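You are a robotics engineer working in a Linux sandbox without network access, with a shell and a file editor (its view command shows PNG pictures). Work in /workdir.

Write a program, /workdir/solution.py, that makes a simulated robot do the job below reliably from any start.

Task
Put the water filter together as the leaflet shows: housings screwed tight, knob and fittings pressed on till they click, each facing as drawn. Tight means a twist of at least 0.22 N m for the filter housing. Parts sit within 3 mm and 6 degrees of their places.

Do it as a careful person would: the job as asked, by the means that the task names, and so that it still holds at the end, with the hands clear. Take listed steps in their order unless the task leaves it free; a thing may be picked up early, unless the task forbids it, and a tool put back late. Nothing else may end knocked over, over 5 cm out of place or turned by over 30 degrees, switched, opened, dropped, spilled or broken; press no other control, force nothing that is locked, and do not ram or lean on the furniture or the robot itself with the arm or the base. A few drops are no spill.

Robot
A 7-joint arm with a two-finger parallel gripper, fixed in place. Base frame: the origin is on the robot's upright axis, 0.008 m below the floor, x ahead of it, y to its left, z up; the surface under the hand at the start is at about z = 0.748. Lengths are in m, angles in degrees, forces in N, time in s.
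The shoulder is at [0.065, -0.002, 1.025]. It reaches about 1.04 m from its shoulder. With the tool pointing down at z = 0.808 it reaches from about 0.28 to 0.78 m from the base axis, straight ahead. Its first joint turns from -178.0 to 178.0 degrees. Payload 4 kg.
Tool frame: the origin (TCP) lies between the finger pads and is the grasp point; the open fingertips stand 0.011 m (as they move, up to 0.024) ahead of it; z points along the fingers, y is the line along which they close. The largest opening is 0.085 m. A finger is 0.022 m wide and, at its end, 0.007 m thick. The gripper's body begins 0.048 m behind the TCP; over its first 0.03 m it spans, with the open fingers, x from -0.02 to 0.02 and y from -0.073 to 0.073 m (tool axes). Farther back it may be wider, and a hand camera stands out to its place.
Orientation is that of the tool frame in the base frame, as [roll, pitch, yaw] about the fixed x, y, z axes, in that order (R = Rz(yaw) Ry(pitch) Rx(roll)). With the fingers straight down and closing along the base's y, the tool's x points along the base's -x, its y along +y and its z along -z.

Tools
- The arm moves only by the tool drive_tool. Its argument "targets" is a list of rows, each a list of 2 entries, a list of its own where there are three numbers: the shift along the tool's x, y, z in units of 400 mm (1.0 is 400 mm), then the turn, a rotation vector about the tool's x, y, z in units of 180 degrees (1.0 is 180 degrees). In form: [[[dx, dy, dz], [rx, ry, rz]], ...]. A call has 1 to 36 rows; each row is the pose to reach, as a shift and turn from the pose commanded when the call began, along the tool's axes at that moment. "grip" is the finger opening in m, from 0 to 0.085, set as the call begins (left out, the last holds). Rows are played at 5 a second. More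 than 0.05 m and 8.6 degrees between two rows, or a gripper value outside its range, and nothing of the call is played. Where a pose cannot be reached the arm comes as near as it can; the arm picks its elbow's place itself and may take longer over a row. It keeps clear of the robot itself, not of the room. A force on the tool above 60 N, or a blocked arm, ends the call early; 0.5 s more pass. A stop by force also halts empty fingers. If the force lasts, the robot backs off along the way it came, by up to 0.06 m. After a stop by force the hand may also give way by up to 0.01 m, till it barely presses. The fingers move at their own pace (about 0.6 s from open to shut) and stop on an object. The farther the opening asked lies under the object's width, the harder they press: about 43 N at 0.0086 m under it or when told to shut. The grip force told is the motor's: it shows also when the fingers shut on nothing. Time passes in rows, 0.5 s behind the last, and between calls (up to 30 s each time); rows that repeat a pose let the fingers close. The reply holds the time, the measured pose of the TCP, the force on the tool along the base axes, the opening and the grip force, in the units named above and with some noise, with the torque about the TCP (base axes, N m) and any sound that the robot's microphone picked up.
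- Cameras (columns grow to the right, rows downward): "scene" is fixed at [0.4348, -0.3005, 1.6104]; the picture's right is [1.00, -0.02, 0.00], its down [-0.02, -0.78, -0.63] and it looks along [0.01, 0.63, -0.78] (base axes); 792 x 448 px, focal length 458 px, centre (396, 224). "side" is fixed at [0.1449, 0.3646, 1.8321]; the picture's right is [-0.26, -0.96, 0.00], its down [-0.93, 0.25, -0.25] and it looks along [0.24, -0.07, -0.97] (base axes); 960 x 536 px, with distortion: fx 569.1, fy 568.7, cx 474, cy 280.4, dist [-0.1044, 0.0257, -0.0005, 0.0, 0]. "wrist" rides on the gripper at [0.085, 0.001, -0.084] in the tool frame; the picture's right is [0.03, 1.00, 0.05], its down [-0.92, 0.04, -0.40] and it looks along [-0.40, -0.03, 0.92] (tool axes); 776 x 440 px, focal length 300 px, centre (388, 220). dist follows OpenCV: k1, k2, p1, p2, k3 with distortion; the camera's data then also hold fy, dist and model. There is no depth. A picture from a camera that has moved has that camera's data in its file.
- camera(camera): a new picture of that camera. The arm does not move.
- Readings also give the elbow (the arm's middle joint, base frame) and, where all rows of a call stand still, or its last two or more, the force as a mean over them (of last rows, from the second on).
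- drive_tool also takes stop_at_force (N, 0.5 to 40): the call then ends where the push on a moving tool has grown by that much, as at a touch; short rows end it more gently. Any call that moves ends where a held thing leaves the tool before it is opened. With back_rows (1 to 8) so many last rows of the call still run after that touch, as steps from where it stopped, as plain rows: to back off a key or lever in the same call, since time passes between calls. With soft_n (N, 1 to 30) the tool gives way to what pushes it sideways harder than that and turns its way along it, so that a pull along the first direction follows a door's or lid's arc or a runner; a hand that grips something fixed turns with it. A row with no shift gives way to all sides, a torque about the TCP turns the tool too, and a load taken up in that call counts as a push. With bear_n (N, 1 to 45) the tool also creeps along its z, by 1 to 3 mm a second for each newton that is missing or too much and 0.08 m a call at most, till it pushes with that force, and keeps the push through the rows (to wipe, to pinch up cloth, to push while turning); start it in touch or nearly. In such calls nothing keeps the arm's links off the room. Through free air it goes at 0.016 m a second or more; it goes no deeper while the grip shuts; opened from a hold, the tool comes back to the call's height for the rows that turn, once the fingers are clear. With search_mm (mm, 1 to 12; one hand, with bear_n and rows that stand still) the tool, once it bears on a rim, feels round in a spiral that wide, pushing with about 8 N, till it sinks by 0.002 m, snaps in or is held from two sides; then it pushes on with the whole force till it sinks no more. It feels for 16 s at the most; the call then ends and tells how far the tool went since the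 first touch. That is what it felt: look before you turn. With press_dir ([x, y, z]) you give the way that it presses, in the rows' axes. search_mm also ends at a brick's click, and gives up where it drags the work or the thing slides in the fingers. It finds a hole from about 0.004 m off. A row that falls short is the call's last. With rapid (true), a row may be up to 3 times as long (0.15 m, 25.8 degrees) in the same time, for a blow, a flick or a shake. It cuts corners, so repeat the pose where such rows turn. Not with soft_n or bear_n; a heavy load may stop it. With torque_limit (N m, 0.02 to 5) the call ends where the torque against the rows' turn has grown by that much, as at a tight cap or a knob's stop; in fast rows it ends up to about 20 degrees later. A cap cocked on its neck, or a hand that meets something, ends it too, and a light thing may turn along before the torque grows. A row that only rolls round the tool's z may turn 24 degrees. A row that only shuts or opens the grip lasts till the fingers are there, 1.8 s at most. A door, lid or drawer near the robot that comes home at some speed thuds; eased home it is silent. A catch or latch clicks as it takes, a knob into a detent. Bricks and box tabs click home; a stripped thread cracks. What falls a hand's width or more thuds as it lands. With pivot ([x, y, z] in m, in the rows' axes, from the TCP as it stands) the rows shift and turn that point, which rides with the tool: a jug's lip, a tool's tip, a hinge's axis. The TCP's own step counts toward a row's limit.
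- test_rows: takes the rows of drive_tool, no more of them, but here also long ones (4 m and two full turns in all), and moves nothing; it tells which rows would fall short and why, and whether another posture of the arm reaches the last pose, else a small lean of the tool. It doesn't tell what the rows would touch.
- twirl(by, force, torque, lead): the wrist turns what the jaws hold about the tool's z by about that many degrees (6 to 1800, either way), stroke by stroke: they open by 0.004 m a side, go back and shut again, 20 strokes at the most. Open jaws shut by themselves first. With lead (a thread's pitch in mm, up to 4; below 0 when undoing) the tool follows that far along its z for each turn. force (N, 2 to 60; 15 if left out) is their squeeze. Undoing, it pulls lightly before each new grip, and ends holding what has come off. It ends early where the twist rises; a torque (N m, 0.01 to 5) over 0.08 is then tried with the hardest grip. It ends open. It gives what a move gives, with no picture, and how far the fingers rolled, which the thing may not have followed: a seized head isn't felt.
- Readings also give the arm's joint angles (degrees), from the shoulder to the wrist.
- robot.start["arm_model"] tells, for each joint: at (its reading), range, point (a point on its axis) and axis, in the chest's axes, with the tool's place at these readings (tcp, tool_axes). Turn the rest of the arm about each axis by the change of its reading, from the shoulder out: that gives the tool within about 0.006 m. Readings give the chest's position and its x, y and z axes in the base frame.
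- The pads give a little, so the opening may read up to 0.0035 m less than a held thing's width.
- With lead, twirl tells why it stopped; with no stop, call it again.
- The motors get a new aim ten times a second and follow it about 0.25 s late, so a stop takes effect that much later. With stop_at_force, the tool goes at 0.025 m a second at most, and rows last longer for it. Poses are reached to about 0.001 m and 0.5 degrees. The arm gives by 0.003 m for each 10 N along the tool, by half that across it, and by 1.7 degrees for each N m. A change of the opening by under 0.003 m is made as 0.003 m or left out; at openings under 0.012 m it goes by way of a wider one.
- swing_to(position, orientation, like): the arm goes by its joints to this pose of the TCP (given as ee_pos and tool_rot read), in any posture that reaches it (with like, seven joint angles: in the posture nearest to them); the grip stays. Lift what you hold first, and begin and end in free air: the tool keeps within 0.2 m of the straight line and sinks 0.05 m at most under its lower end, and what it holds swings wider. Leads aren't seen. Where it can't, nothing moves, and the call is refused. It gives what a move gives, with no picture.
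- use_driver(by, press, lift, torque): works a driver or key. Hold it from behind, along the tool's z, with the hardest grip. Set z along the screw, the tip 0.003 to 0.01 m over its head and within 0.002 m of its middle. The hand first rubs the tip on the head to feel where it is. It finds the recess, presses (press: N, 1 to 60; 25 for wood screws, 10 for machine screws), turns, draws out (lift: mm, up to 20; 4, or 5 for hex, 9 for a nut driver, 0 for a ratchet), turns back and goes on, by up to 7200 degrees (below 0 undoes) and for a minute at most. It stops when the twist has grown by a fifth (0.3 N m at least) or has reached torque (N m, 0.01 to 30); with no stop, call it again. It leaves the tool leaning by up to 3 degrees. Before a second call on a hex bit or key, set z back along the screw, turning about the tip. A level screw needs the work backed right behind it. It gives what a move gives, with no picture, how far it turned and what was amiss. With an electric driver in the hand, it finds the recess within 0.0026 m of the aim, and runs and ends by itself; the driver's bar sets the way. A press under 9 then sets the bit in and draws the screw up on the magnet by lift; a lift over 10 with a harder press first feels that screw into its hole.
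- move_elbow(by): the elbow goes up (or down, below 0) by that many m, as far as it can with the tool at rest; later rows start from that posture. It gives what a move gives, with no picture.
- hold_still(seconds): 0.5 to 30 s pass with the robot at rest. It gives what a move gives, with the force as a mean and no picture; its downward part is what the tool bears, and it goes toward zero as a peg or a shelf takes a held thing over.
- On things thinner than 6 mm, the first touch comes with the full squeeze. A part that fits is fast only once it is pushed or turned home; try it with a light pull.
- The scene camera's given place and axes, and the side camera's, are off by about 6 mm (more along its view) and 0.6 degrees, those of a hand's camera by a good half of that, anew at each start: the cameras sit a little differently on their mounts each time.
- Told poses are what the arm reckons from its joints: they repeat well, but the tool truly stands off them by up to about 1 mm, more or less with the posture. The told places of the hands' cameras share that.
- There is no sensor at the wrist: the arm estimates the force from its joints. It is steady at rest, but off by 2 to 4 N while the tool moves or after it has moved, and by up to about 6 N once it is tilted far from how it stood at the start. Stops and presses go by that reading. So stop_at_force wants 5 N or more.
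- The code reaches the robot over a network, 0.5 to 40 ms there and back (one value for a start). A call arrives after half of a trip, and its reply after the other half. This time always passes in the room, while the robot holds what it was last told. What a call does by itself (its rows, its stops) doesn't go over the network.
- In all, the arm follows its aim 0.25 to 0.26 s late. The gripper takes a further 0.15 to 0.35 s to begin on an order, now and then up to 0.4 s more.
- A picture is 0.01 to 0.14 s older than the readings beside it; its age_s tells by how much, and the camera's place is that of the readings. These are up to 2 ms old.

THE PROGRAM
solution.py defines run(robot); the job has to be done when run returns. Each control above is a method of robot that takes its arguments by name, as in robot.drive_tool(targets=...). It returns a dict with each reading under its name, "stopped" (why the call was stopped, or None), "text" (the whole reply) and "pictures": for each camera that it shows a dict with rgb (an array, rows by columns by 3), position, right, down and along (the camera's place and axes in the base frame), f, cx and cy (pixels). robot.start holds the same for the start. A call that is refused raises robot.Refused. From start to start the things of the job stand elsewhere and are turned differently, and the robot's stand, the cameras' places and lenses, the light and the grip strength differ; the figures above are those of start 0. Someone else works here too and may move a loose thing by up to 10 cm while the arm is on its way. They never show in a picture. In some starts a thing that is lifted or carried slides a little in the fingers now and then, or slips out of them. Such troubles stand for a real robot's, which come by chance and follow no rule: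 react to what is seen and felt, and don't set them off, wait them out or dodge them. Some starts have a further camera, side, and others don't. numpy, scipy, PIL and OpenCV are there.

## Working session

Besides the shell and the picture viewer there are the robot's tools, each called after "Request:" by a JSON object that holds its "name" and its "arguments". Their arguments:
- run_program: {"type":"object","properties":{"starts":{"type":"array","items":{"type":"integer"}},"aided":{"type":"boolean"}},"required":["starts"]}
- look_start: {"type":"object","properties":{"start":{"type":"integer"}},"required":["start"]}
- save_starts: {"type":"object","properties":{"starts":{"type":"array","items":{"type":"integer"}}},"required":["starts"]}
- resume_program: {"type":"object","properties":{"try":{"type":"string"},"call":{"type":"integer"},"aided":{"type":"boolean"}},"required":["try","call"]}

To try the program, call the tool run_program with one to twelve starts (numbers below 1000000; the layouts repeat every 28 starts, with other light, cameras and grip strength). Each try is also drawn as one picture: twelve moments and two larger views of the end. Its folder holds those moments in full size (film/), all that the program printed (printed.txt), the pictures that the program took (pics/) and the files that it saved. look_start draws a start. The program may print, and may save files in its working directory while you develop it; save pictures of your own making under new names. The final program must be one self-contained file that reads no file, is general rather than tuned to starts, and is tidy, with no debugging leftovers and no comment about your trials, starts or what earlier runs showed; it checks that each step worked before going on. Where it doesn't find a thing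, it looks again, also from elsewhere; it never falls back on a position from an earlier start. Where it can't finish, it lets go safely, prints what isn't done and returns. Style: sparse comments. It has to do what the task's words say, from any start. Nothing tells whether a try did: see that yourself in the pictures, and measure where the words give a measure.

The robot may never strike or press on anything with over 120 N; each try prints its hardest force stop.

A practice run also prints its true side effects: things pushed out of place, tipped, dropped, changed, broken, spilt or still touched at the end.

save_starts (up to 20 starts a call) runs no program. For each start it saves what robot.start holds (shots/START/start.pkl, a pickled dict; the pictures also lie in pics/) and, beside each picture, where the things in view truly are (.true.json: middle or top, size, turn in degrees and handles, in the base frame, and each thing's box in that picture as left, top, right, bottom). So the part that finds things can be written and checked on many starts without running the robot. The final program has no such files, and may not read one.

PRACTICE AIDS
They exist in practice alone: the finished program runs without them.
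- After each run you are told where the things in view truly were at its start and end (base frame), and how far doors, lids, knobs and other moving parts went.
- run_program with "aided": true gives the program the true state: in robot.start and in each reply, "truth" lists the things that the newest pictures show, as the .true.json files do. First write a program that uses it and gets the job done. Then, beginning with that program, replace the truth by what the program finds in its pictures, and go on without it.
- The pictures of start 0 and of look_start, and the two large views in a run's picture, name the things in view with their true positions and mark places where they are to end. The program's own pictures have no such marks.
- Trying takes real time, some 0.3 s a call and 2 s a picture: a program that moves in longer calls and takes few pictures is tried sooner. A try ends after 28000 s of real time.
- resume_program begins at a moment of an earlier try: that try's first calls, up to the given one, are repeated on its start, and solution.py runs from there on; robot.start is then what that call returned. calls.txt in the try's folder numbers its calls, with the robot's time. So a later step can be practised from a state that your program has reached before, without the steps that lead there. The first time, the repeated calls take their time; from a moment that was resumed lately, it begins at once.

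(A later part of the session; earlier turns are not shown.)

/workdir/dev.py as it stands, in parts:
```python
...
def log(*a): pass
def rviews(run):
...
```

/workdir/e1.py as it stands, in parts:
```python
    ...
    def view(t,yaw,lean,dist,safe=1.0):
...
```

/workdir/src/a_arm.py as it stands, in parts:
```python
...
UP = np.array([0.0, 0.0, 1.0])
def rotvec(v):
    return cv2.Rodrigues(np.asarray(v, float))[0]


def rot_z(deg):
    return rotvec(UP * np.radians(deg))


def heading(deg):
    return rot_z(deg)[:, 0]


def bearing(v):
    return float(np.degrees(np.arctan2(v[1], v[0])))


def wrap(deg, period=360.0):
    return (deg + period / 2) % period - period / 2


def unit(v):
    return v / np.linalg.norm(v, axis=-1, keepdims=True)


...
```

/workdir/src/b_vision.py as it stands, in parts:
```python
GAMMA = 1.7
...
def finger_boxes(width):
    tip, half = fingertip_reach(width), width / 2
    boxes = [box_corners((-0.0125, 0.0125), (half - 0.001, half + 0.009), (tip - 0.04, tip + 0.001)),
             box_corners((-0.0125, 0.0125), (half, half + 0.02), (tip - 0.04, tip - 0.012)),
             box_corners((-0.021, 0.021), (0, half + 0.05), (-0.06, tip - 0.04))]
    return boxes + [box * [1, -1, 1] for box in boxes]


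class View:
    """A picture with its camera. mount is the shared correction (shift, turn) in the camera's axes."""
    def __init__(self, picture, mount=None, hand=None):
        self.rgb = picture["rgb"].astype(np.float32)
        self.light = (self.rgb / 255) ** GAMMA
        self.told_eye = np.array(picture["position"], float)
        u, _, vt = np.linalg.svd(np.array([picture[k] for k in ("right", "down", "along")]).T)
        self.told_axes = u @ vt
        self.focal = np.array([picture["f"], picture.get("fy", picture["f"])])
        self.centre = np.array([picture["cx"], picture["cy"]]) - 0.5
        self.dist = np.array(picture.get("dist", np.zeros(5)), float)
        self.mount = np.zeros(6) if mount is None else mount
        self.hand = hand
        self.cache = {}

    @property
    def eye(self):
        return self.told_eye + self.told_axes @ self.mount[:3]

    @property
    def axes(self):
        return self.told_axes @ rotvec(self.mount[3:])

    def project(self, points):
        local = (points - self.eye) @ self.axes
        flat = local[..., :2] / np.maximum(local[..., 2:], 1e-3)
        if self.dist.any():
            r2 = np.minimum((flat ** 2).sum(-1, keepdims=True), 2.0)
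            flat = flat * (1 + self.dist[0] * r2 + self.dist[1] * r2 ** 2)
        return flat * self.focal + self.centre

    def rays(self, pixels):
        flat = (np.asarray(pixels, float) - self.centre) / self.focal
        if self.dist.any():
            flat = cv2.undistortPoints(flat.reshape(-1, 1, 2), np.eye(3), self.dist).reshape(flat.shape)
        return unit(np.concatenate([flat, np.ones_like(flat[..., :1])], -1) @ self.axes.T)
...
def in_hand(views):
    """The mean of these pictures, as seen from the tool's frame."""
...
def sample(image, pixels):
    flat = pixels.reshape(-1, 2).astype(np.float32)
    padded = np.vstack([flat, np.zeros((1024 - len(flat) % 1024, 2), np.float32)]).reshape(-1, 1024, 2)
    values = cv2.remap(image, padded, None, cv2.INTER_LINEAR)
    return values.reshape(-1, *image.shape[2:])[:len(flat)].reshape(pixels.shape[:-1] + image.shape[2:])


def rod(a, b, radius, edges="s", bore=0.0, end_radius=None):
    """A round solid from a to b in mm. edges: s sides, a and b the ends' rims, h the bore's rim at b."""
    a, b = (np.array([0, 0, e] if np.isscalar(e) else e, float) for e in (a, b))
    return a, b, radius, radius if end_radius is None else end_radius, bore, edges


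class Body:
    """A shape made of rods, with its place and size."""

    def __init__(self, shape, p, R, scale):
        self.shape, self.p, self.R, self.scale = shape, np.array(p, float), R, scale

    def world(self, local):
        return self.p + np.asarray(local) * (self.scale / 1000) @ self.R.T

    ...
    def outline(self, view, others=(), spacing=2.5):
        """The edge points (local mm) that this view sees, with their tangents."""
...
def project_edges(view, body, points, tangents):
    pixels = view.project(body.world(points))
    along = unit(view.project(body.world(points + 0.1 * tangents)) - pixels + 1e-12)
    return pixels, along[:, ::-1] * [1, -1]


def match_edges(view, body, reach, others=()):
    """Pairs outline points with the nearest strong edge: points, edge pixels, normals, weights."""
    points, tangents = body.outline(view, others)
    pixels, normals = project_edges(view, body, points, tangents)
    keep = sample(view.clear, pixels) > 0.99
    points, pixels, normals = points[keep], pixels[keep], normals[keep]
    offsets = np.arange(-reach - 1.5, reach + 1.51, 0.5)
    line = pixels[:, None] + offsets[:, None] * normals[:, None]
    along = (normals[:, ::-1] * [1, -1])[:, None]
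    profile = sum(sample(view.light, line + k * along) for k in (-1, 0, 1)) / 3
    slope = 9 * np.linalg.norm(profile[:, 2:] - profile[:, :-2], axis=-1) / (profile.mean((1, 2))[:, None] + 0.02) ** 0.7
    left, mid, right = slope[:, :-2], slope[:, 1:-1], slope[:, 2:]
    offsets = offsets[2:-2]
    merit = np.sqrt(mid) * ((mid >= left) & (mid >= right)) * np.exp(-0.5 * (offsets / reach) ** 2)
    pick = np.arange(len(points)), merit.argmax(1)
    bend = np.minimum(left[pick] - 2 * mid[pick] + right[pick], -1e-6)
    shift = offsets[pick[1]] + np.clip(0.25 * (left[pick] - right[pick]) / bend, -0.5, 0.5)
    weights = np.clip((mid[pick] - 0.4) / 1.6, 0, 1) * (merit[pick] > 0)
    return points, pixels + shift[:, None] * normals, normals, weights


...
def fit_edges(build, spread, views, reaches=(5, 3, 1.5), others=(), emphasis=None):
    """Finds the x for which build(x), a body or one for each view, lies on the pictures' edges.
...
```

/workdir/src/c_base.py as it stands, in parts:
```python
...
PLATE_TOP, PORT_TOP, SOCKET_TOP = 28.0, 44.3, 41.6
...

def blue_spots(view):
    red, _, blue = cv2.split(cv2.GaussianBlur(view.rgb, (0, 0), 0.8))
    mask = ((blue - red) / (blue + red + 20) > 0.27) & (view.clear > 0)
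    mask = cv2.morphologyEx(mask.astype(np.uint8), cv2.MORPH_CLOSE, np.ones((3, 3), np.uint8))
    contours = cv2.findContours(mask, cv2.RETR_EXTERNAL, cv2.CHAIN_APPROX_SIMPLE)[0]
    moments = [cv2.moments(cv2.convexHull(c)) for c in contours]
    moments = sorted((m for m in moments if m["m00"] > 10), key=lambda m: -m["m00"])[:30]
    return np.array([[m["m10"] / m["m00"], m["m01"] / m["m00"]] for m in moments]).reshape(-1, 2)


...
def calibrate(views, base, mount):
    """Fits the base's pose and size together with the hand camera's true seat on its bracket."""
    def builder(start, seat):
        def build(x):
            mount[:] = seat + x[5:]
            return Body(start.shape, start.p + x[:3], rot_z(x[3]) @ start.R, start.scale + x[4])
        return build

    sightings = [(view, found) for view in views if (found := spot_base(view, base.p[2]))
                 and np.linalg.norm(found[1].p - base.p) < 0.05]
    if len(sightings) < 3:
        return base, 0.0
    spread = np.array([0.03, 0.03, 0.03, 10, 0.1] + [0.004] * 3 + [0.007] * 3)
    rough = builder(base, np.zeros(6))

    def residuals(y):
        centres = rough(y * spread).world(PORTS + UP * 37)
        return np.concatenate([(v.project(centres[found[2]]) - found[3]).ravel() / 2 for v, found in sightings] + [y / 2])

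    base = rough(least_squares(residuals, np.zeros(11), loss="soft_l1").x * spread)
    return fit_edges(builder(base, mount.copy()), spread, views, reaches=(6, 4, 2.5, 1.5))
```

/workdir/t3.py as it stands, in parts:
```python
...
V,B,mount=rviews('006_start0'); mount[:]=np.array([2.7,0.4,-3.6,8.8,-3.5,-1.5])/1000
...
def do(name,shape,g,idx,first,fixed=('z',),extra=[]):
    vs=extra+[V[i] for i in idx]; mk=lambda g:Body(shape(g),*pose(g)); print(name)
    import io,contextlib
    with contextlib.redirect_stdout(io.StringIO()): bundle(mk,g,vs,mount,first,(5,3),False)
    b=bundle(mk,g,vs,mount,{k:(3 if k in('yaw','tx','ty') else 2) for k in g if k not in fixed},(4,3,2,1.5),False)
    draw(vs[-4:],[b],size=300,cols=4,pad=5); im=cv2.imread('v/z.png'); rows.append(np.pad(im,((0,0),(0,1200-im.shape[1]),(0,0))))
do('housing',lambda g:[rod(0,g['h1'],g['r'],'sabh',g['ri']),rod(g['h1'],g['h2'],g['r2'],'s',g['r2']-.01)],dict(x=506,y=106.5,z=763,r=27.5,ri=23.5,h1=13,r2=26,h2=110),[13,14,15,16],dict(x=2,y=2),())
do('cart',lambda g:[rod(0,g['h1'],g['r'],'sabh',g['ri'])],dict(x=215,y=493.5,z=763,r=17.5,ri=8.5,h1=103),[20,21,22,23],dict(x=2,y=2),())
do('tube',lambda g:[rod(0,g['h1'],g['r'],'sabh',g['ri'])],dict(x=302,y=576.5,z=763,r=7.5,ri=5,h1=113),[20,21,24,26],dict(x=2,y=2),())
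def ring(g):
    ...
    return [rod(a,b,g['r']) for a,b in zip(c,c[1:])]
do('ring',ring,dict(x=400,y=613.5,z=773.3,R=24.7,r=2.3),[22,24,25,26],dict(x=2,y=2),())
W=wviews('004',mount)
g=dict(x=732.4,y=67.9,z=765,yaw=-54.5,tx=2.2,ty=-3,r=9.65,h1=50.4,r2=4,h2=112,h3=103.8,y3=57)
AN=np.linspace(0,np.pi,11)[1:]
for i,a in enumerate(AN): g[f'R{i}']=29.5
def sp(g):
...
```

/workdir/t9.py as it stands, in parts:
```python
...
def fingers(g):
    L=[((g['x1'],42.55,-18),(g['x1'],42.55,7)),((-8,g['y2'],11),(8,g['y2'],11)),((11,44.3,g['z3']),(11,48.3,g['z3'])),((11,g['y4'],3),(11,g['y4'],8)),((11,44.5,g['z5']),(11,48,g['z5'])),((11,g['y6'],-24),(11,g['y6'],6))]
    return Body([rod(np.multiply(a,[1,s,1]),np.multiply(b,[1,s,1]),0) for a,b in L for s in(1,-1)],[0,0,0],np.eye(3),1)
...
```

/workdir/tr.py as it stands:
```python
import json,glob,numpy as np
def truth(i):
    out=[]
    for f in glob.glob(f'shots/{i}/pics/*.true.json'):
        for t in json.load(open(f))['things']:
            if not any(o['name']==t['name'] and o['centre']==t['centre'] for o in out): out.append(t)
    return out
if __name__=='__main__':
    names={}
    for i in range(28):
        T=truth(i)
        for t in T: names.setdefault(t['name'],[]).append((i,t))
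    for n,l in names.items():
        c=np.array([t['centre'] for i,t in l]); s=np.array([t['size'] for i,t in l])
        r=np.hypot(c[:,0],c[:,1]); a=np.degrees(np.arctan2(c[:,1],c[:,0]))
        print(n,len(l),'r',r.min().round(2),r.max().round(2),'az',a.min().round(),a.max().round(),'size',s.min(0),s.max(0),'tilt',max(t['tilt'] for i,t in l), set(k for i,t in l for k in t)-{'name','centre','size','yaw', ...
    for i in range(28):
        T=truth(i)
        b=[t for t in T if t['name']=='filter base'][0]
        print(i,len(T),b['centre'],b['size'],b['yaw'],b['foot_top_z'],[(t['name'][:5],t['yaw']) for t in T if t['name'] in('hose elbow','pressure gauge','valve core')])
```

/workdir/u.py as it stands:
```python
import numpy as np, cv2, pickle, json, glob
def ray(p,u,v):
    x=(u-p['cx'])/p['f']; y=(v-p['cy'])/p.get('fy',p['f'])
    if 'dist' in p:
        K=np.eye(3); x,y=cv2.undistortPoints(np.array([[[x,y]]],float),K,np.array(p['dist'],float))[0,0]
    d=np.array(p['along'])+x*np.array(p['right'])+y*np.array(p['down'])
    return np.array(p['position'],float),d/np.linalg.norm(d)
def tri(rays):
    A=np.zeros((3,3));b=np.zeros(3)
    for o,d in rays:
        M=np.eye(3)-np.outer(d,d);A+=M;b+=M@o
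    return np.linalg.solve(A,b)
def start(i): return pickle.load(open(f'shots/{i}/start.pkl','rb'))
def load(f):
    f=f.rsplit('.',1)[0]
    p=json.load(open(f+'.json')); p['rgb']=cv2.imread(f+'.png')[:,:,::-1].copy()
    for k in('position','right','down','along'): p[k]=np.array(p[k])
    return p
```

View /workdir/v/z.png

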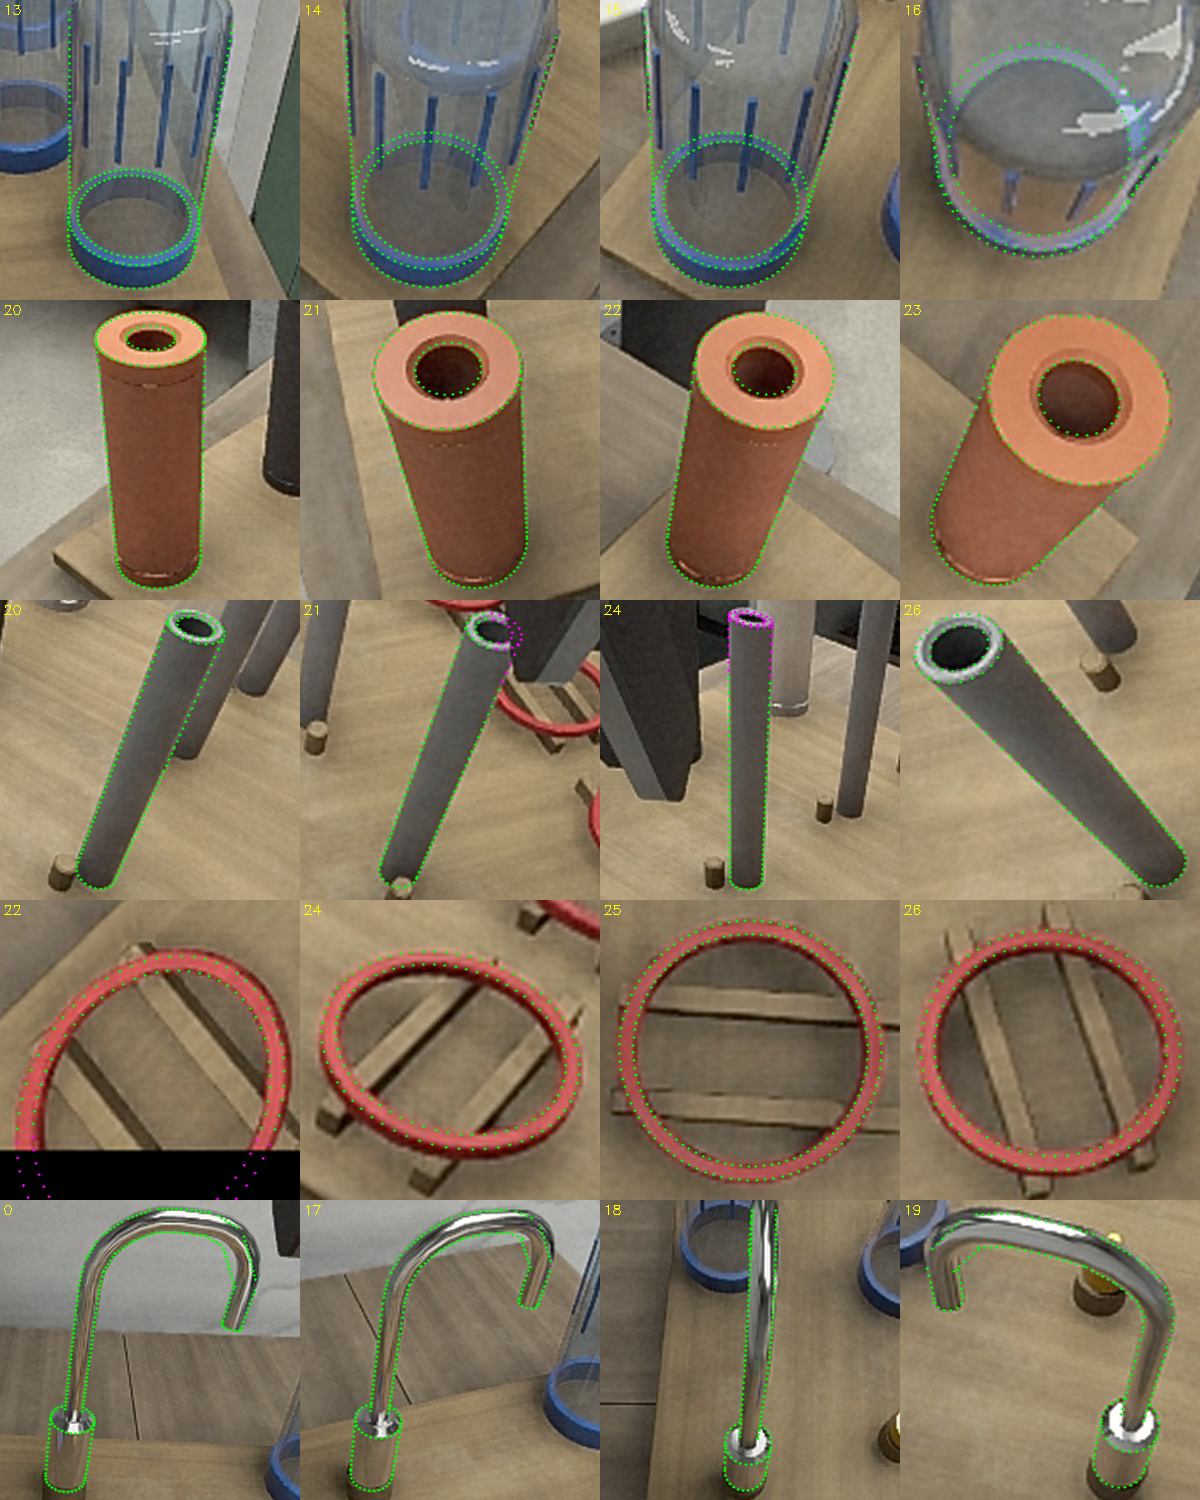

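```bash
cd /workdir; python3 - <<'E'
s=open('src/b_vision.py').read()
s=s.replace('''    @property
    def clear(self):
        """1 where the picture isn't covered by the fingers."""
        if "clear" not in self.cache:
            mask = np.zeros(self.rgb.shape[:2], np.uint8)
            mask[3:-3, 3:-3] = 1
            if self.hand:
                p, R, width = self.hand
                for box in finger_boxes(width):
                    cv2.fillConvexPoly(mask, cv2.convexHull(self.project(p + box @ R.T).astype(np.int32)), 0)
            self.cache["clear"] = cv2.erode(mask, np.ones((5, 5), np.uint8)).astype(np.float32)
        return self.cache["clear"]
''','''    @cached_property
    def clear(self):
        """1 where the picture isn't covered by the fingers."""
        mask = np.zeros(self.rgb.shape[:2], np.uint8)
        mask[3:-3, 3:-3] = 1
        if self.hand:
            p, R, width = self.hand
            for box in finger_boxes(width):
                cv2.fillConvexPoly(mask, cv2.convexHull(self.project(p + box @ R.T).astype(np.int32)), 0)
        return cv2.erode(mask, np.ones((3, 3), np.uint8)).astype(np.float32)

    @cached_property
    def light(self):
        return (self.rgb / 255) ** GAMMA

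    @cached_property
    def tint(self):
        """Colour without brightness, in which shading makes no edges."""
        smooth = cv2.GaussianBlur(self.rgb, (0, 0), 0.7) + 8
        return smooth / smooth.sum(2, keepdims=True)
''').replace("        self.cache = {}\n","").replace("        self.light = (self.rgb / 255) ** GAMMA\n","")
s=s.replace('''    profile = sum(sample(view.light, line + k * along) for k in (-1, 0, 1)) / 3
    slope = 9 * np.linalg.norm(profile[:, 2:] - profile[:, :-2], axis=-1) / (profile.mean((1, 2))[:, None] + 0.02) ** 0.7
''','''    profile = sum(sample(view.tint if body.by_tint else view.light, line + k * along) for k in (-1, 0, 1)) / 3
    gain = 50 if body.by_tint else 9 / (profile.mean((1, 2))[:, None] + 0.02) ** 0.7
    slope = gain * np.linalg.norm(profile[:, 2:] - profile[:, :-2], axis=-1)
''').replace('''    def __init__(self, shape, p, R, scale):''','''    by_tint = False

    def __init__(self, shape, p, R, scale):''').replace('''    def world(self, local):''','''    def at(self, p, R):
        moved = copy(self)
        moved.p, moved.R = np.array(p, float), R
        return moved

    def world(self, local):''')
open('src/b_vision.py','w').write(s)
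s=open('src/a_arm.py').read()
open('src/a_arm.py','w').write('from copy import copy\nfrom functools import cached_property\n\n'+s)
s=open('src/c_base.py').read()
s=s.replace('''

def blue_spots''','''FINGER_EDGES = [rod(np.multiply(a, [1, side, 1]), np.multiply(b, [1, side, 1]), 0) for side in (1, -1) for a, b in (
    ((-11.1, 42.55, -18), (-11.1, 42.55, 7)), ((-8, 42.33, 11), (8, 42.33, 11)), ((11, 44.3, 7.95), (11, 48.3, 7.95)),
    ((11, 48.9, 3), (11, 48.9, 8)), ((11, 44.5, -26.05), (11, 48, -26.05)), ((11, 43.95, -24), (11, 43.95, 6)))]


def blue_spots''',1)
s=s.replace("mount[:] = seat + x[5:]","mount[:] = seat + x[5:11]")
s=s.replace('''    return fit_edges(builder(base, mount.copy()), spread, views, reaches=(6, 4, 2.5, 1.5))
''','''    base, _ = fit_edges(builder(base, mount.copy()), spread, views, reaches=(6, 4, 2.5))
    fine = builder(base, mount.copy())

    def with_fingers(x):
        return [fine(x)] * len(views) + [Body(FINGER_EDGES, np.zeros(3), rot_z(x[11]), 1.0)]

    bodies, quality = fit_edges(with_fingers, [*spread, 0.3], views + [in_hand(views)], (5, 3, 2, 1.5),
                                emphasis=[1] * len(views) + [1.5])
    return bodies[0], quality
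''')
open('src/c_base.py','w').write(s)
s=open('t3.py').read()
s=s.replace("do('ring'","Body.by_tint=True\ndo('ring'").replace("W=wviews","Body.by_tint=False\nW=wviews").replace("g[f'R{i}']=29.5","g[f'R{i}']=[29,29.5,29.3,29.3,29.3,30.5,32,32.5,31.5,29.5][i]")
s='\n'.join(l for l in s.split('\n') if not l.startswith(("do('hous","do('cart","do('tube")))
open('t3.py','w').write(s)
E
python3 t3.py 2>&1| cut -d'}' -f1 | grep -v ^med
cat > t11.py <<'E'
from dev import *
from tr import truth
S={}
def add(v,T):
    for t in T:
        n=t['name']; c=np.array(t['centre']); z0,z1=t['foot_top_z']; d=unit((v.eye-c)*[1,1,0])
        P={'sealing ring':[('',c+d*.025)],'core tube':[('',c+UP*.02),('wood',c*[1,1,0]+UP*z0+d*.03)],'valve core':[('',c+UP*.003)],'hose elbow':[('',c+UP*.012+heading(t['yaw'])*.012)],'filter housing':[('',c*[1,1,0]+UP*(z0+.009)+d*.027)],'filter base':[('',c+UP*.006-heading(t['yaw']+90)*.01)]}.get(n,[('side',c-UP*.02+d*.017),('top',c*[1,1,0]+UP*z1+d*.0135)] if 'cart' in n else [])
        for k,p in P:
            px=v.project(p[None])
            if sample(v.clear,px)[0]>.9: S.setdefault(n[:12]+k,[]).append(sample(cv2.blur(v.rgb,(3,3)),px)[0])
for st in (0,1,11,12,8,18,22,5):
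    V,B,m=rviews(f'006_start{st}')
    for v in V[7:13]: add(v,truth(st))
for i in list(range(30))+[56,57]:
    s=u.start(i); add(View(s['pictures']['wrist'],None,(np.array(s['ee_pos']),Rotation.from_euler('xyz',s['tool_rot'],degrees=True).as_matrix(),.085)),truth(i))
for n,l in S.items():
    l=np.array(l)+8; f=np.c_[np.log(l[:,0]/l[:,1]),np.log(l[:,1]/l[:,2]),l.mean(1)]
    print(n.ljust(17),len(l),*np.percentile(f,[5,25,50,75,95],axis=0).T.round(2).tolist())
E
python3 t11.py
```

```text
ring
{'x': 401.06, 'y': 613.17, 'z': 773.8, 'R': 25.25, 'r': 2.39
spout
{'x': 732.33, 'y': 68.39, 'yaw': -55.52, 'tx': 2.66, 'ty': -2.96, 'r': 9.58, 'h1': 50.24, 'r2': 3.78, 'h2': 112.0, 'h3': 104.11, 'y3': 56.19, 'R0': 29.06, 'R1': 29.71, 'R2': 29.25, 'R3': 29.55, 'R4': 29.18, 'R5': 30.49, 'R6': 33.3, 'R7': 32.69, 'R8': 29.37, 'R9': 27.62
[[0.0, 112.0], [-0.9, 121.0], [-4.5, 129.5], [-11.3, 135.7], [-19.4, 140.1], [-28.5, 141.2], [-37.9, 141.0], [-48.1, 138.9], [-54.9, 131.2], [-56.4, 121.1], [-56.1, 112.0], [-56.2, 104.1]]
valve core        36 [0.12, 0.27, 0.37, 0.44, 0.54] [0.62, 0.99, 1.2, 1.37, 1.69] [36.51, 54.64, 65.9, 91.66, 121.01]
filter housi      100 [-0.52, -0.28, -0.11, -0.03, 0.08] [-0.6, -0.47, -0.34, -0.23, -0.07] [39.34, 57.12, 71.38, 83.01, 106.32]
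hose elbow        36 [-0.07, -0.01, 0.02, 0.05, 0.11] [-0.09, -0.02, 0.01, 0.05, 0.09] [43.3, 51.1, 60.2, 72.05, 89.22]
sealing ring      141 [0.1, 0.56, 0.72, 0.88, 1.03] [-0.05, 0.12, 0.21, 0.3, 0.5] [62.09, 86.2, 101.12, 115.22, 139.44]
core tubewood     144 [0.01, 0.11, 0.17, 0.22, 0.3] [0.08, 0.22, 0.26, 0.32, 0.43] [87.95, 125.65, 135.02, 150.05, 186.1]
core tube         111 [-0.09, -0.03, 0.03, 0.09, 0.17] [-0.05, 0.02, 0.06, 0.1, 0.15] [55.28, 83.41, 99.55, 111.39, 130.46]
white sedimeside  38 [-0.04, 0.0, 0.04, 0.12, 0.22] [0.04, 0.08, 0.12, 0.16, 0.27] [81.97, 103.69, 133.77, 148.17, 170.14]
white sedimetop   31 [-0.1, -0.02, 0.0, 0.02, 0.07] [-0.02, 0.0, 0.02, 0.03, 0.09] [209.88, 232.82, 239.64, 257.36, 262.56]
black carbonside  34 [-0.04, 0.03, 0.04, 0.11, 0.16] [-0.02, 0.04, 0.06, 0.1, 0.18] [32.76, 36.85, 43.61, 50.85, 58.3]
black carbontop   27 [-0.09, -0.04, -0.0, 0.05, 0.1] [-0.07, -0.02, 0.02, 0.04, 0.09] [66.19, 86.39, 98.52, 107.21, 124.52]
orange ceramside  36 [0.4, 0.49, 0.56, 0.64, 0.74] [0.32, 0.44, 0.54, 0.79, 1.06] [57.75, 67.24, 80.78, 101.33, 113.29]
orange ceramtop   32 [0.24, 0.33, 0.42, 0.47, 0.66] [0.22, 0.3, 0.45, 0.64, 0.74] [96.88, 147.25, 161.99, 174.02, 193.33]
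filter base       33 [-0.1, -0.06, -0.01, 0.02, 0.08] [-0.05, 0.02, 0.04, 0.07, 0.12] [179.69, 204.45, 223.64, 236.71, 259.2]
```

View /workdir/v/z.png

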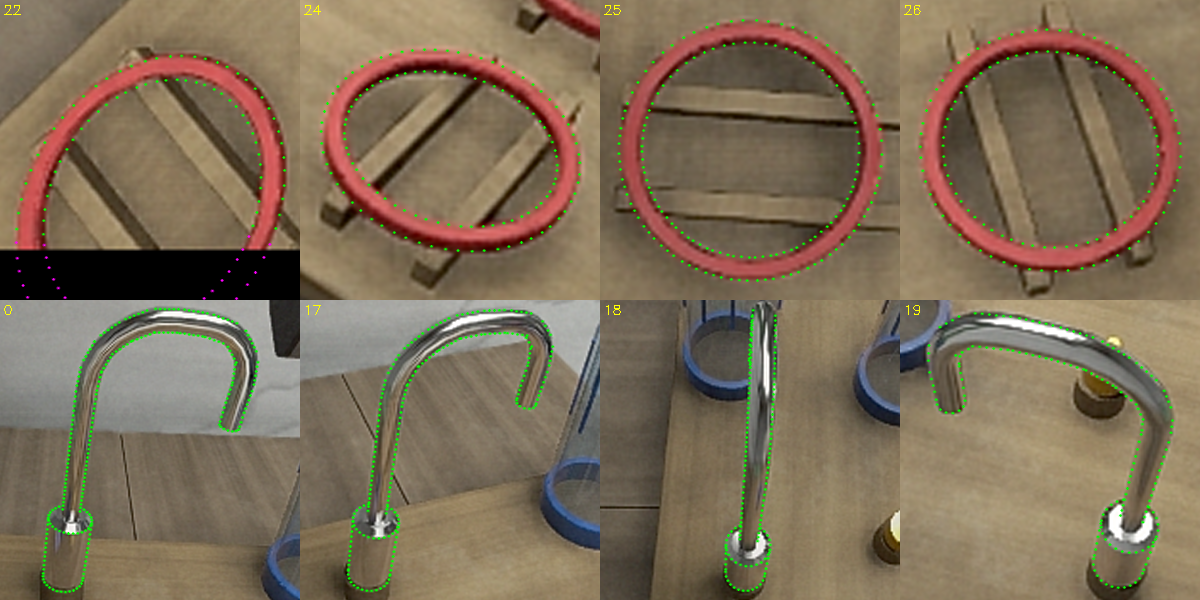

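```bash
cd /workdir; cat > src/d_parts.py <<'E'


BOARD_TOP = 14.5


def chain(points, radius):
    return [rod(a, b, radius) for a, b in zip(points, points[1:])]


def circle(radius, z, count):
    return [heading(a) * radius + UP * z for a in np.linspace(0, 360, count + 1)]


@dataclass(eq=False)
class Kind:
    """A sort of part, in mm from the middle of its foot, facing as it does on the base."""
    name: str
    shape: list
    colour: str
    swatch: list            # points that show its colour
    width: float            # across the place where it is gripped
    grip_height: float
    grip_depth: float       # from that place to the fingertips
    grip_yaws: tuple = ()   # where the camera's side of the hand may point; any way if the part is round
    rest: float = 0.0       # height of its foot over the board
    by_tint: bool = False


def cartridge(colour):
    return Kind(f"{colour} cartridge", [rod(0, 102.5, 17.35, "sab", 7.8)], colour,
                circle(13.5, 102, 6) + [UP * z for z in (10, 25, 40, 55, 70)], 34.8, 90, 15)


NECK = [(0, -y, z) for y, z in ((0, 54), (0, 112), (0.9, 121), (4.5, 129.3), (11.2, 135.8), (19.4, 139.9), (28.5, 141.2),
                                (38, 141), (48, 138.6), (54.6, 131.2), (56.3, 121), (56.2, 104))]
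RING = Kind("sealing ring", chain(circle(25.25, 2.4, 24), 2.35), "red", circle(25.2, 2.4, 12), 54.4, 2.4, 5,
            rest=8.0, by_tint=True)
TUBE = Kind("core tube", [rod(0, 113, 7.35, "sabh", 4.9)], "grey", [UP * z for z in range(8, 108, 11)], 14.8, 100, 16)
CARTRIDGES = [cartridge(colour) for colour in ("white", "black", "orange")]
HOUSING = Kind("filter housing", [rod(0, 14.6, 27.15, "sabh", 23.35)], "blue", circle(25.5, 11, 12), 53.5, 103, 13)
CORE = Kind("valve core", [rod(0, 15, 6.1, ""), rod(15, 26.6, 9.55, "sb"), rod(26.6, 38.6, 3.6, "sb")], "brass",
            circle(6, 24, 6), 19.4, 23, 5, rest=1.0)
KNOB = Kind("knob", [rod(0.5, 17.2, 12.8, "sab")], "blue", circle(8, 10, 6), 25.6, 11, 7)
ELBOW = Kind("hose elbow", [rod(0, 15, 4.3, ""), rod(15, 42.4, 9.2, "sb"), rod(42.4, 45.4, 9.2, "b", end_radius=6.5),
                            rod((-8, 0, 34.3), (-34.3, 0, 34.3), 5.0, "sb")], "black",
             [(0, 0, 22), (4, 0, 36), (0, 4, 36), (0, -4, 36)] + [(-x, 0, 34) for x in (12, 18, 24, 30)],
             18.5, 35, 13, (0, 180), rest=1.5)
GAUGE = Kind("pressure gauge", [rod(0, 16, 3.3, ""), rod(16, 29, 7.8, "sa"), rod((0, -8.6, 47.3), (0, 7.6, 47.3), 19.4, "sab")],
             "grey", [(x, y, z) for x, z in ((-14, 47), (14, 47), (0, 61), (0, 36)) for y in (-4, 4)],
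             39.2, 47.3, 11, (-90, 90), rest=1.0)
SPOUT = Kind("spout", [rod(0, 14.5, 5.2, ""), rod(14.5, 50.3, 9.6, "sab"), rod(50.3, 54, 9.6, "", end_radius=5)] + chain(NECK, 3.8),
             "chrome", [UP * z for z in (16, 52, 70, 90)] + NECK[1::2], 7.8, 122, 14, (90, -90), rest=2.0)
HOUSING_BOWL = rod(0, 117, 27.5, "")


class Part(Body):
    def __init__(self, kind, p, R, scale):
        super().__init__(kind.shape, p, R, scale)
        self.kind, self.by_tint = kind, kind.by_tint


def ramp(value, zero, one):
    return np.clip((value - zero) / (one - zero), 0, 1)


def edge_field(view):
    """Edge strength (0 to 1) times the cosine and sine of twice the edge normal's angle."""
    logs = np.log(cv2.GaussianBlur(view.rgb, (0, 0), 0.7) + 20)
    gx, gy = (cv2.Sobel(logs, -1, *order) / 8 for order in ((1, 0), (0, 1)))
    field = np.dstack([(gx * gx - gy * gy).sum(2), 2 * (gx * gy).sum(2)])
    return field / ((gx * gx + gy * gy).sum(2, keepdims=True) + 0.13 ** 2)


class Finder:
    """Looks for parts in a set of views, first by colour and then by outline."""

    def __init__(self, views, white, scale):
        self.views, self.white, self.scale = views, white, scale
        self.fields = [edge_field(view) for view in views]

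    def colour_map(self, number, colour):
        rgb = (cv2.GaussianBlur(self.views[number].rgb, (0, 0), 1.0) + 8) / self.white
        red, yellow = np.log(rgb[..., 0] / rgb[..., 1]), np.log(rgb[..., 1] / rgb[..., 2])
        bright = rgb.mean(2) / np.median(rgb[::8, ::8].mean(2))
        grey = ramp(np.abs(red + yellow), 0.3, 0.14) * ramp(np.abs(red - yellow), 0.4, 0.2)
        likeness = {
            "red": lambda: ramp(red - 0.3 * yellow, 0.27, 0.45),
            "orange": lambda: ramp(red + 0.6 * yellow, 0.42, 0.65),
            "brass": lambda: ramp(yellow, 0.45, 0.8),
            "blue": lambda: ramp(red + yellow, 0.0, -0.4),
            "grey": lambda: grey,
            "black": lambda: grey * ramp(bright, 1.25, 0.85),
            "white": lambda: ramp(np.abs(red + yellow), 0.42, 0.25) * ramp(bright, 0.6, 1.3),
            "chrome": lambda: ramp(red + yellow, -0.1, 0.05) * ramp(
                cv2.GaussianBlur(np.linalg.norm(self.fields[number], axis=2), (0, 0), 2.5), 0.1, 0.55),
        }[colour]()
        return cv2.GaussianBlur(likeness.astype(np.float32), (0, 0), 1.0)

    def colour_score(self, maps, part, shifts):
        points = part.world(part.kind.swatch) + shifts[:, None]
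        total, weight = 0.0, 0.3
        for view, image in zip(self.views, maps):
            pixels = view.project(points)
            clear = sample(view.clear, pixels)
            total, weight = total + (sample(image, pixels) * clear).mean(1), weight + clear.mean(1)
        return total / weight

    def edge_score(self, part, shifts):
        total, weight = np.zeros(len(shifts)), 0.3
        for view, field in zip(self.views, self.fields):
            if not sample(view.clear, view.project(part.world(part.kind.swatch))).any():
                continue
            points, tangents = part.outline(view)
            nx, ny = project_edges(view, part, points, tangents)[1].T
            pixels = view.project(part.world(points) + shifts[:, None])
            clear = sample(view.clear, pixels)
            along = (sample(field, pixels) * np.c_[nx * nx - ny * ny, 2 * nx * ny]).sum(2)
            total, weight = total + (along * clear).mean(1), weight + clear.mean(1)
        return total / weight

    def find(self, kind, poses, centre, radius, taken=(), tries=10):
        """Candidates as (score, part), best first. poses lists the (rotation, foot height) it may rest in."""
        maps = [self.colour_map(n, kind.colour) for n in range(len(self.views))]
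        standing_out = [image - 0.6 * cv2.blur(image, (41, 41)) for image in maps]
        cells = grid(radius, 0.004) + centre * [1, 1, 0]
        side = round(len(cells) ** 0.5)
        free = np.linalg.norm((cells - centre)[:, :2], axis=1) < radius
        for at, keep_off in taken:
            free &= np.linalg.norm((cells - at)[:, :2], axis=1) > keep_off
        scores = np.zeros((len(poses), len(cells)))
        for row, (R, z) in zip(scores, poses):
            row[free] = self.colour_score(standing_out, Part(kind, UP * z, R, self.scale), cells[free])
        best = scores.max(0)
        peaks = np.flatnonzero((best == ndimage.maximum_filter(best.reshape(side, side), 5).ravel()) & (best > 0.12))
        shifts, found = grid(0.0075, 0.0015), []
        for peak in peaks[np.argsort(-best[peaks])][:tries]:
            options = []
            for number in np.argsort(-scores[:, peak])[:10]:
                part = Part(kind, cells[peak] + UP * poses[number][1], poses[number][0], self.scale)
                score = self.edge_score(part, shifts) * np.sqrt(self.colour_score(maps, part, shifts))
                options.append((score.max(), part.at(part.p + shifts[score.argmax()], part.R)))
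            found.append(max(options, key=lambda option: option[0]))
        distinct = []
        for score, part in sorted(found, key=lambda option: -option[0]):
            if all(np.linalg.norm((part.p - other.p)[:2]) > max(0.018, 0.0008 * kind.width) for _, other in distinct):
                distinct.append((score, part))
        return distinct


def grid(radius, step):
    line = np.arange(-round(radius / step), round(radius / step) + 1) * step
    return np.array([[x, y, 0] for x in line for y in line])


def standing_poses(kind, z):
    sag = rotvec([np.radians(3.5 if kind is SPOUT else 0), 0, 0])
    yaws = range(0, 180 if kind is GAUGE else 360, 10 if kind is SPOUT else 15) if kind.grip_yaws else [0]
    return [(rot_z(yaw) @ sag, z) for yaw in yaws]


def plate_colour(views, base):
    points = base.world([[x, y, PLATE_TOP] for x in (-120, -75, 0, 75, 120) for y in (-20, -10)])
    colour = np.median(np.vstack([sample(view.rgb, view.project(points)) for view in views]), 0) + 8
    return colour / colour.mean()
E
sed -i 's/^from functools/from dataclasses import dataclass\nfrom functools/' src/a_arm.py
cat >> dev.py <<'E'
TN={'white cartridge':'white se','black cartridge':'black ca','orange cartridge':'orange c'}
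def terr(part,T):
    n=TN.get(part.kind.name,part.kind.name[:8]); c=[t for t in T if t['name'][:8]==n]
    if not c: return '(%.3f,%.3f,%d)'%(*part.p[:2],bearing(part.R[:,0]))
    p=part.world([-12.5,0,0]) if part.kind is ELBOW else part.p
    t=min(c,key=lambda t:np.linalg.norm((p-t['centre'])[:2]))
    return '%d'%(np.linalg.norm((p-t['centre'])[:2])*1000)+('/%d'%wrap(bearing(part.R[:,0])-t['yaw']) if part.kind.grip_yaws else '')
E
cat > t12.py <<'E'
from dev import *
from tr import truth
for st in (0,1,11,12,8,18,22,5):
    V,B,m=rviews(f'006_start{st}'); T=truth(st); w=plate_colour(V[1:7],B); t0=time.time(); print(st,w.round(2),end=' ')
    for vs,d,kinds in ((V[10:13],30,[RING,*CARTRIDGES,TUBE]),(V[7:10],-30,[HOUSING,KNOB,CORE,GAUGE,ELBOW,SPOUT])):
        F=Finder(vs,w,B.scale); taken=[(p,.06) for p in B.world([[x,0,0] for x in(-100,-50,0,50,100)])]
        for k in kinds:
            r=F.find(k,standing_poses(k,B.world([0,0,BOARD_TOP+k.rest])[2]),heading(bearing(B.p)+d)*.67,.3,taken)
            n=3 if k in(RING,TUBE,HOUSING) else 1
            taken+=[(p.p,k.width/2000+.005) for s,p in r[:n]]
            print('|',k.name.split()[0][:4],*['%.2f:%s'%(s,terr(p,T)) for s,p in r[:n]],'>%.2f'%(r[n][0] if len(r)>n else 0),end=' ')
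    print(round(time.time()-t0))
E
python3 t12.py
```

```text
0 [1.01 1.02 0.96] | seal 0.49:1 0.48:0 0.47:1 >0.06 | whit 0.44:0 >0.10 | blac 0.56:0 >0.07 | oran 0.19:7 >0.09 | core 0.48:1 0.48:0 0.47:1 >0.09 | filt 0.37:1 0.33:1 0.31:0 >0.04 | knob 0.51:(0.746,0.138,0) >0.12 | valv 0.44:1 >0.09 | pres 0.30:2/-174 >0.24 | hose 0.43:2/-5 >0.12 | spou 0.21:(0.734,0.064,-59) >0.14 5
1 [1.08 0.98 0.93] | seal 0.39:3 0.38:2 0.37:3 >0.05 | whit 0.31:1 >0.04 | blac 0.61:0 >0.06 | oran 0.29:2 >0.03 | core 0.44:0 0.38:1 0.37:1 >0.15 | filt 0.28:1 0.27:1 0.21:1 >0.05 | knob 0.57:(0.746,0.188,0) >0.18 | valv 0.33:0 >0.07 | pres 0.36:1/-175 >0.16 | hose 0.41:0/5 >0.14 | spou 0.17:(0.728,0.084,-59) >0.14 5
11 [1.01 1.   0.99] | seal 0.45:1 0.44:2 0.42:2 >0.03 | whit 0.09:372 >0.06 | blac 0.49:0 >0.10 | oran 0.23:9 >0.05 | core 0.45:1 0.44:1 0.39:0 >0.16 | filt 0.29:1 0.27:1 0.24:0 >0.03 | knob 0.38:(0.629,0.379,0) >0.15 | valv 0.36:2 >0.02 | pres 0.30:3/5 >0.23 | hose 0.32:2/6 >0.14 | spou 0.23:(0.659,0.298,-40) >0.13 5
12 [1.01 1.06 0.94] | seal 0.48:2 0.47:2 0.44:2 >0.04 | whit 0.29:0 >0.10 | blac 0.55:0 >0.05 | oran 0.46:1 >0.04 | core 0.41:1 0.38:2 0.32:1 >0.08 | filt 0.37:1 0.27:0 0.24:0 >0.05 | knob 0.49:(0.720,0.167,0) >0.26 | valv 0.26:0 >0.05 | pres 0.27:73/-25 >0.26 | hose 0.37:2/5 >0.22 | spou 0.25:(0.720,0.069,-50) >0.14 5
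8 [0.95 1.05 1.01] | seal 0.48:1 0.46:1 0.43:0 >0.02 | whit 0.43:0 >0.19 | blac 0.64:1 >0.12 | oran 0.22:8 >0.03 | core 0.45:0 0.44:0 0.41:0 >0.04 | filt 0.43:1 0.40:1 0.32:1 >0.04 | knob 0.45:(0.719,0.153,0) >0.16 | valv 0.46:0 >0.13 | pres 0.35:1/-175 >0.15 | hose 0.43:1/5 >0.14 | spou 0.29:(0.735,0.062,-50) >0.14 5
18 [1.06 1.03 0.91] | seal 0.55:0 0.55:0 0.53:1 >0.03 | whit 0.47:0 >0.08 | blac 0.24:8 >0.05 | oran 0.55:0 >0.07 | core 0.49:0 0.39:2 0.30:0 >0.06 | filt 0.41:0 0.41:1 0.39:0 >0.07 | knob 0.53:(0.701,0.306,0) >0.18 | valv 0.36:0 >0.13 | pres 0.43:2/175 >0.16 | hose 0.42:1/-5 >0.15 | spou 0.18:(0.716,0.227,-50) >0.13 5
22 [1.02 1.04 0.95] | seal 0.45:0 0.45:1 0.44:0 >0.02 | whit 0.40:1 >0.08 | blac 0.58:0 >0.05 | oran 0.43:0 >0.04 | core 0.47:0 0.43:0 0.30:0 >0.16 | filt 0.36:0 0.34:0 0.24:0 >0.07 | knob 0.65:(0.653,0.389,0) >0.11 | valv 0.45:0 >0.00 | pres 0.38:0/-1 >0.31 | hose 0.55:0/1 >0.12 | spou 0.21:(0.705,0.285,-30) >0.12 5
5 [1.05 0.96 1.  ] | seal 0.54:0 0.52:0 0.51:0 >0.08 | whit 0.32:0 >0.05 | blac 0.37:3 >0.08 | oran 0.53:1 >0.03 | core 0.48:0 0.46:0 0.40:0 >0.19 | filt 0.44:1 0.41:0 0.37:0 >0.08 | knob 0.68:(0.654,0.355,0) >0.17 | valv 0.30:1 >0.00 | pres 0.38:0/-3 >0.20 | hose 0.54:0/2 >0.16 | spou 0.22:(0.670,0.277,-50) >0.11 5
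```

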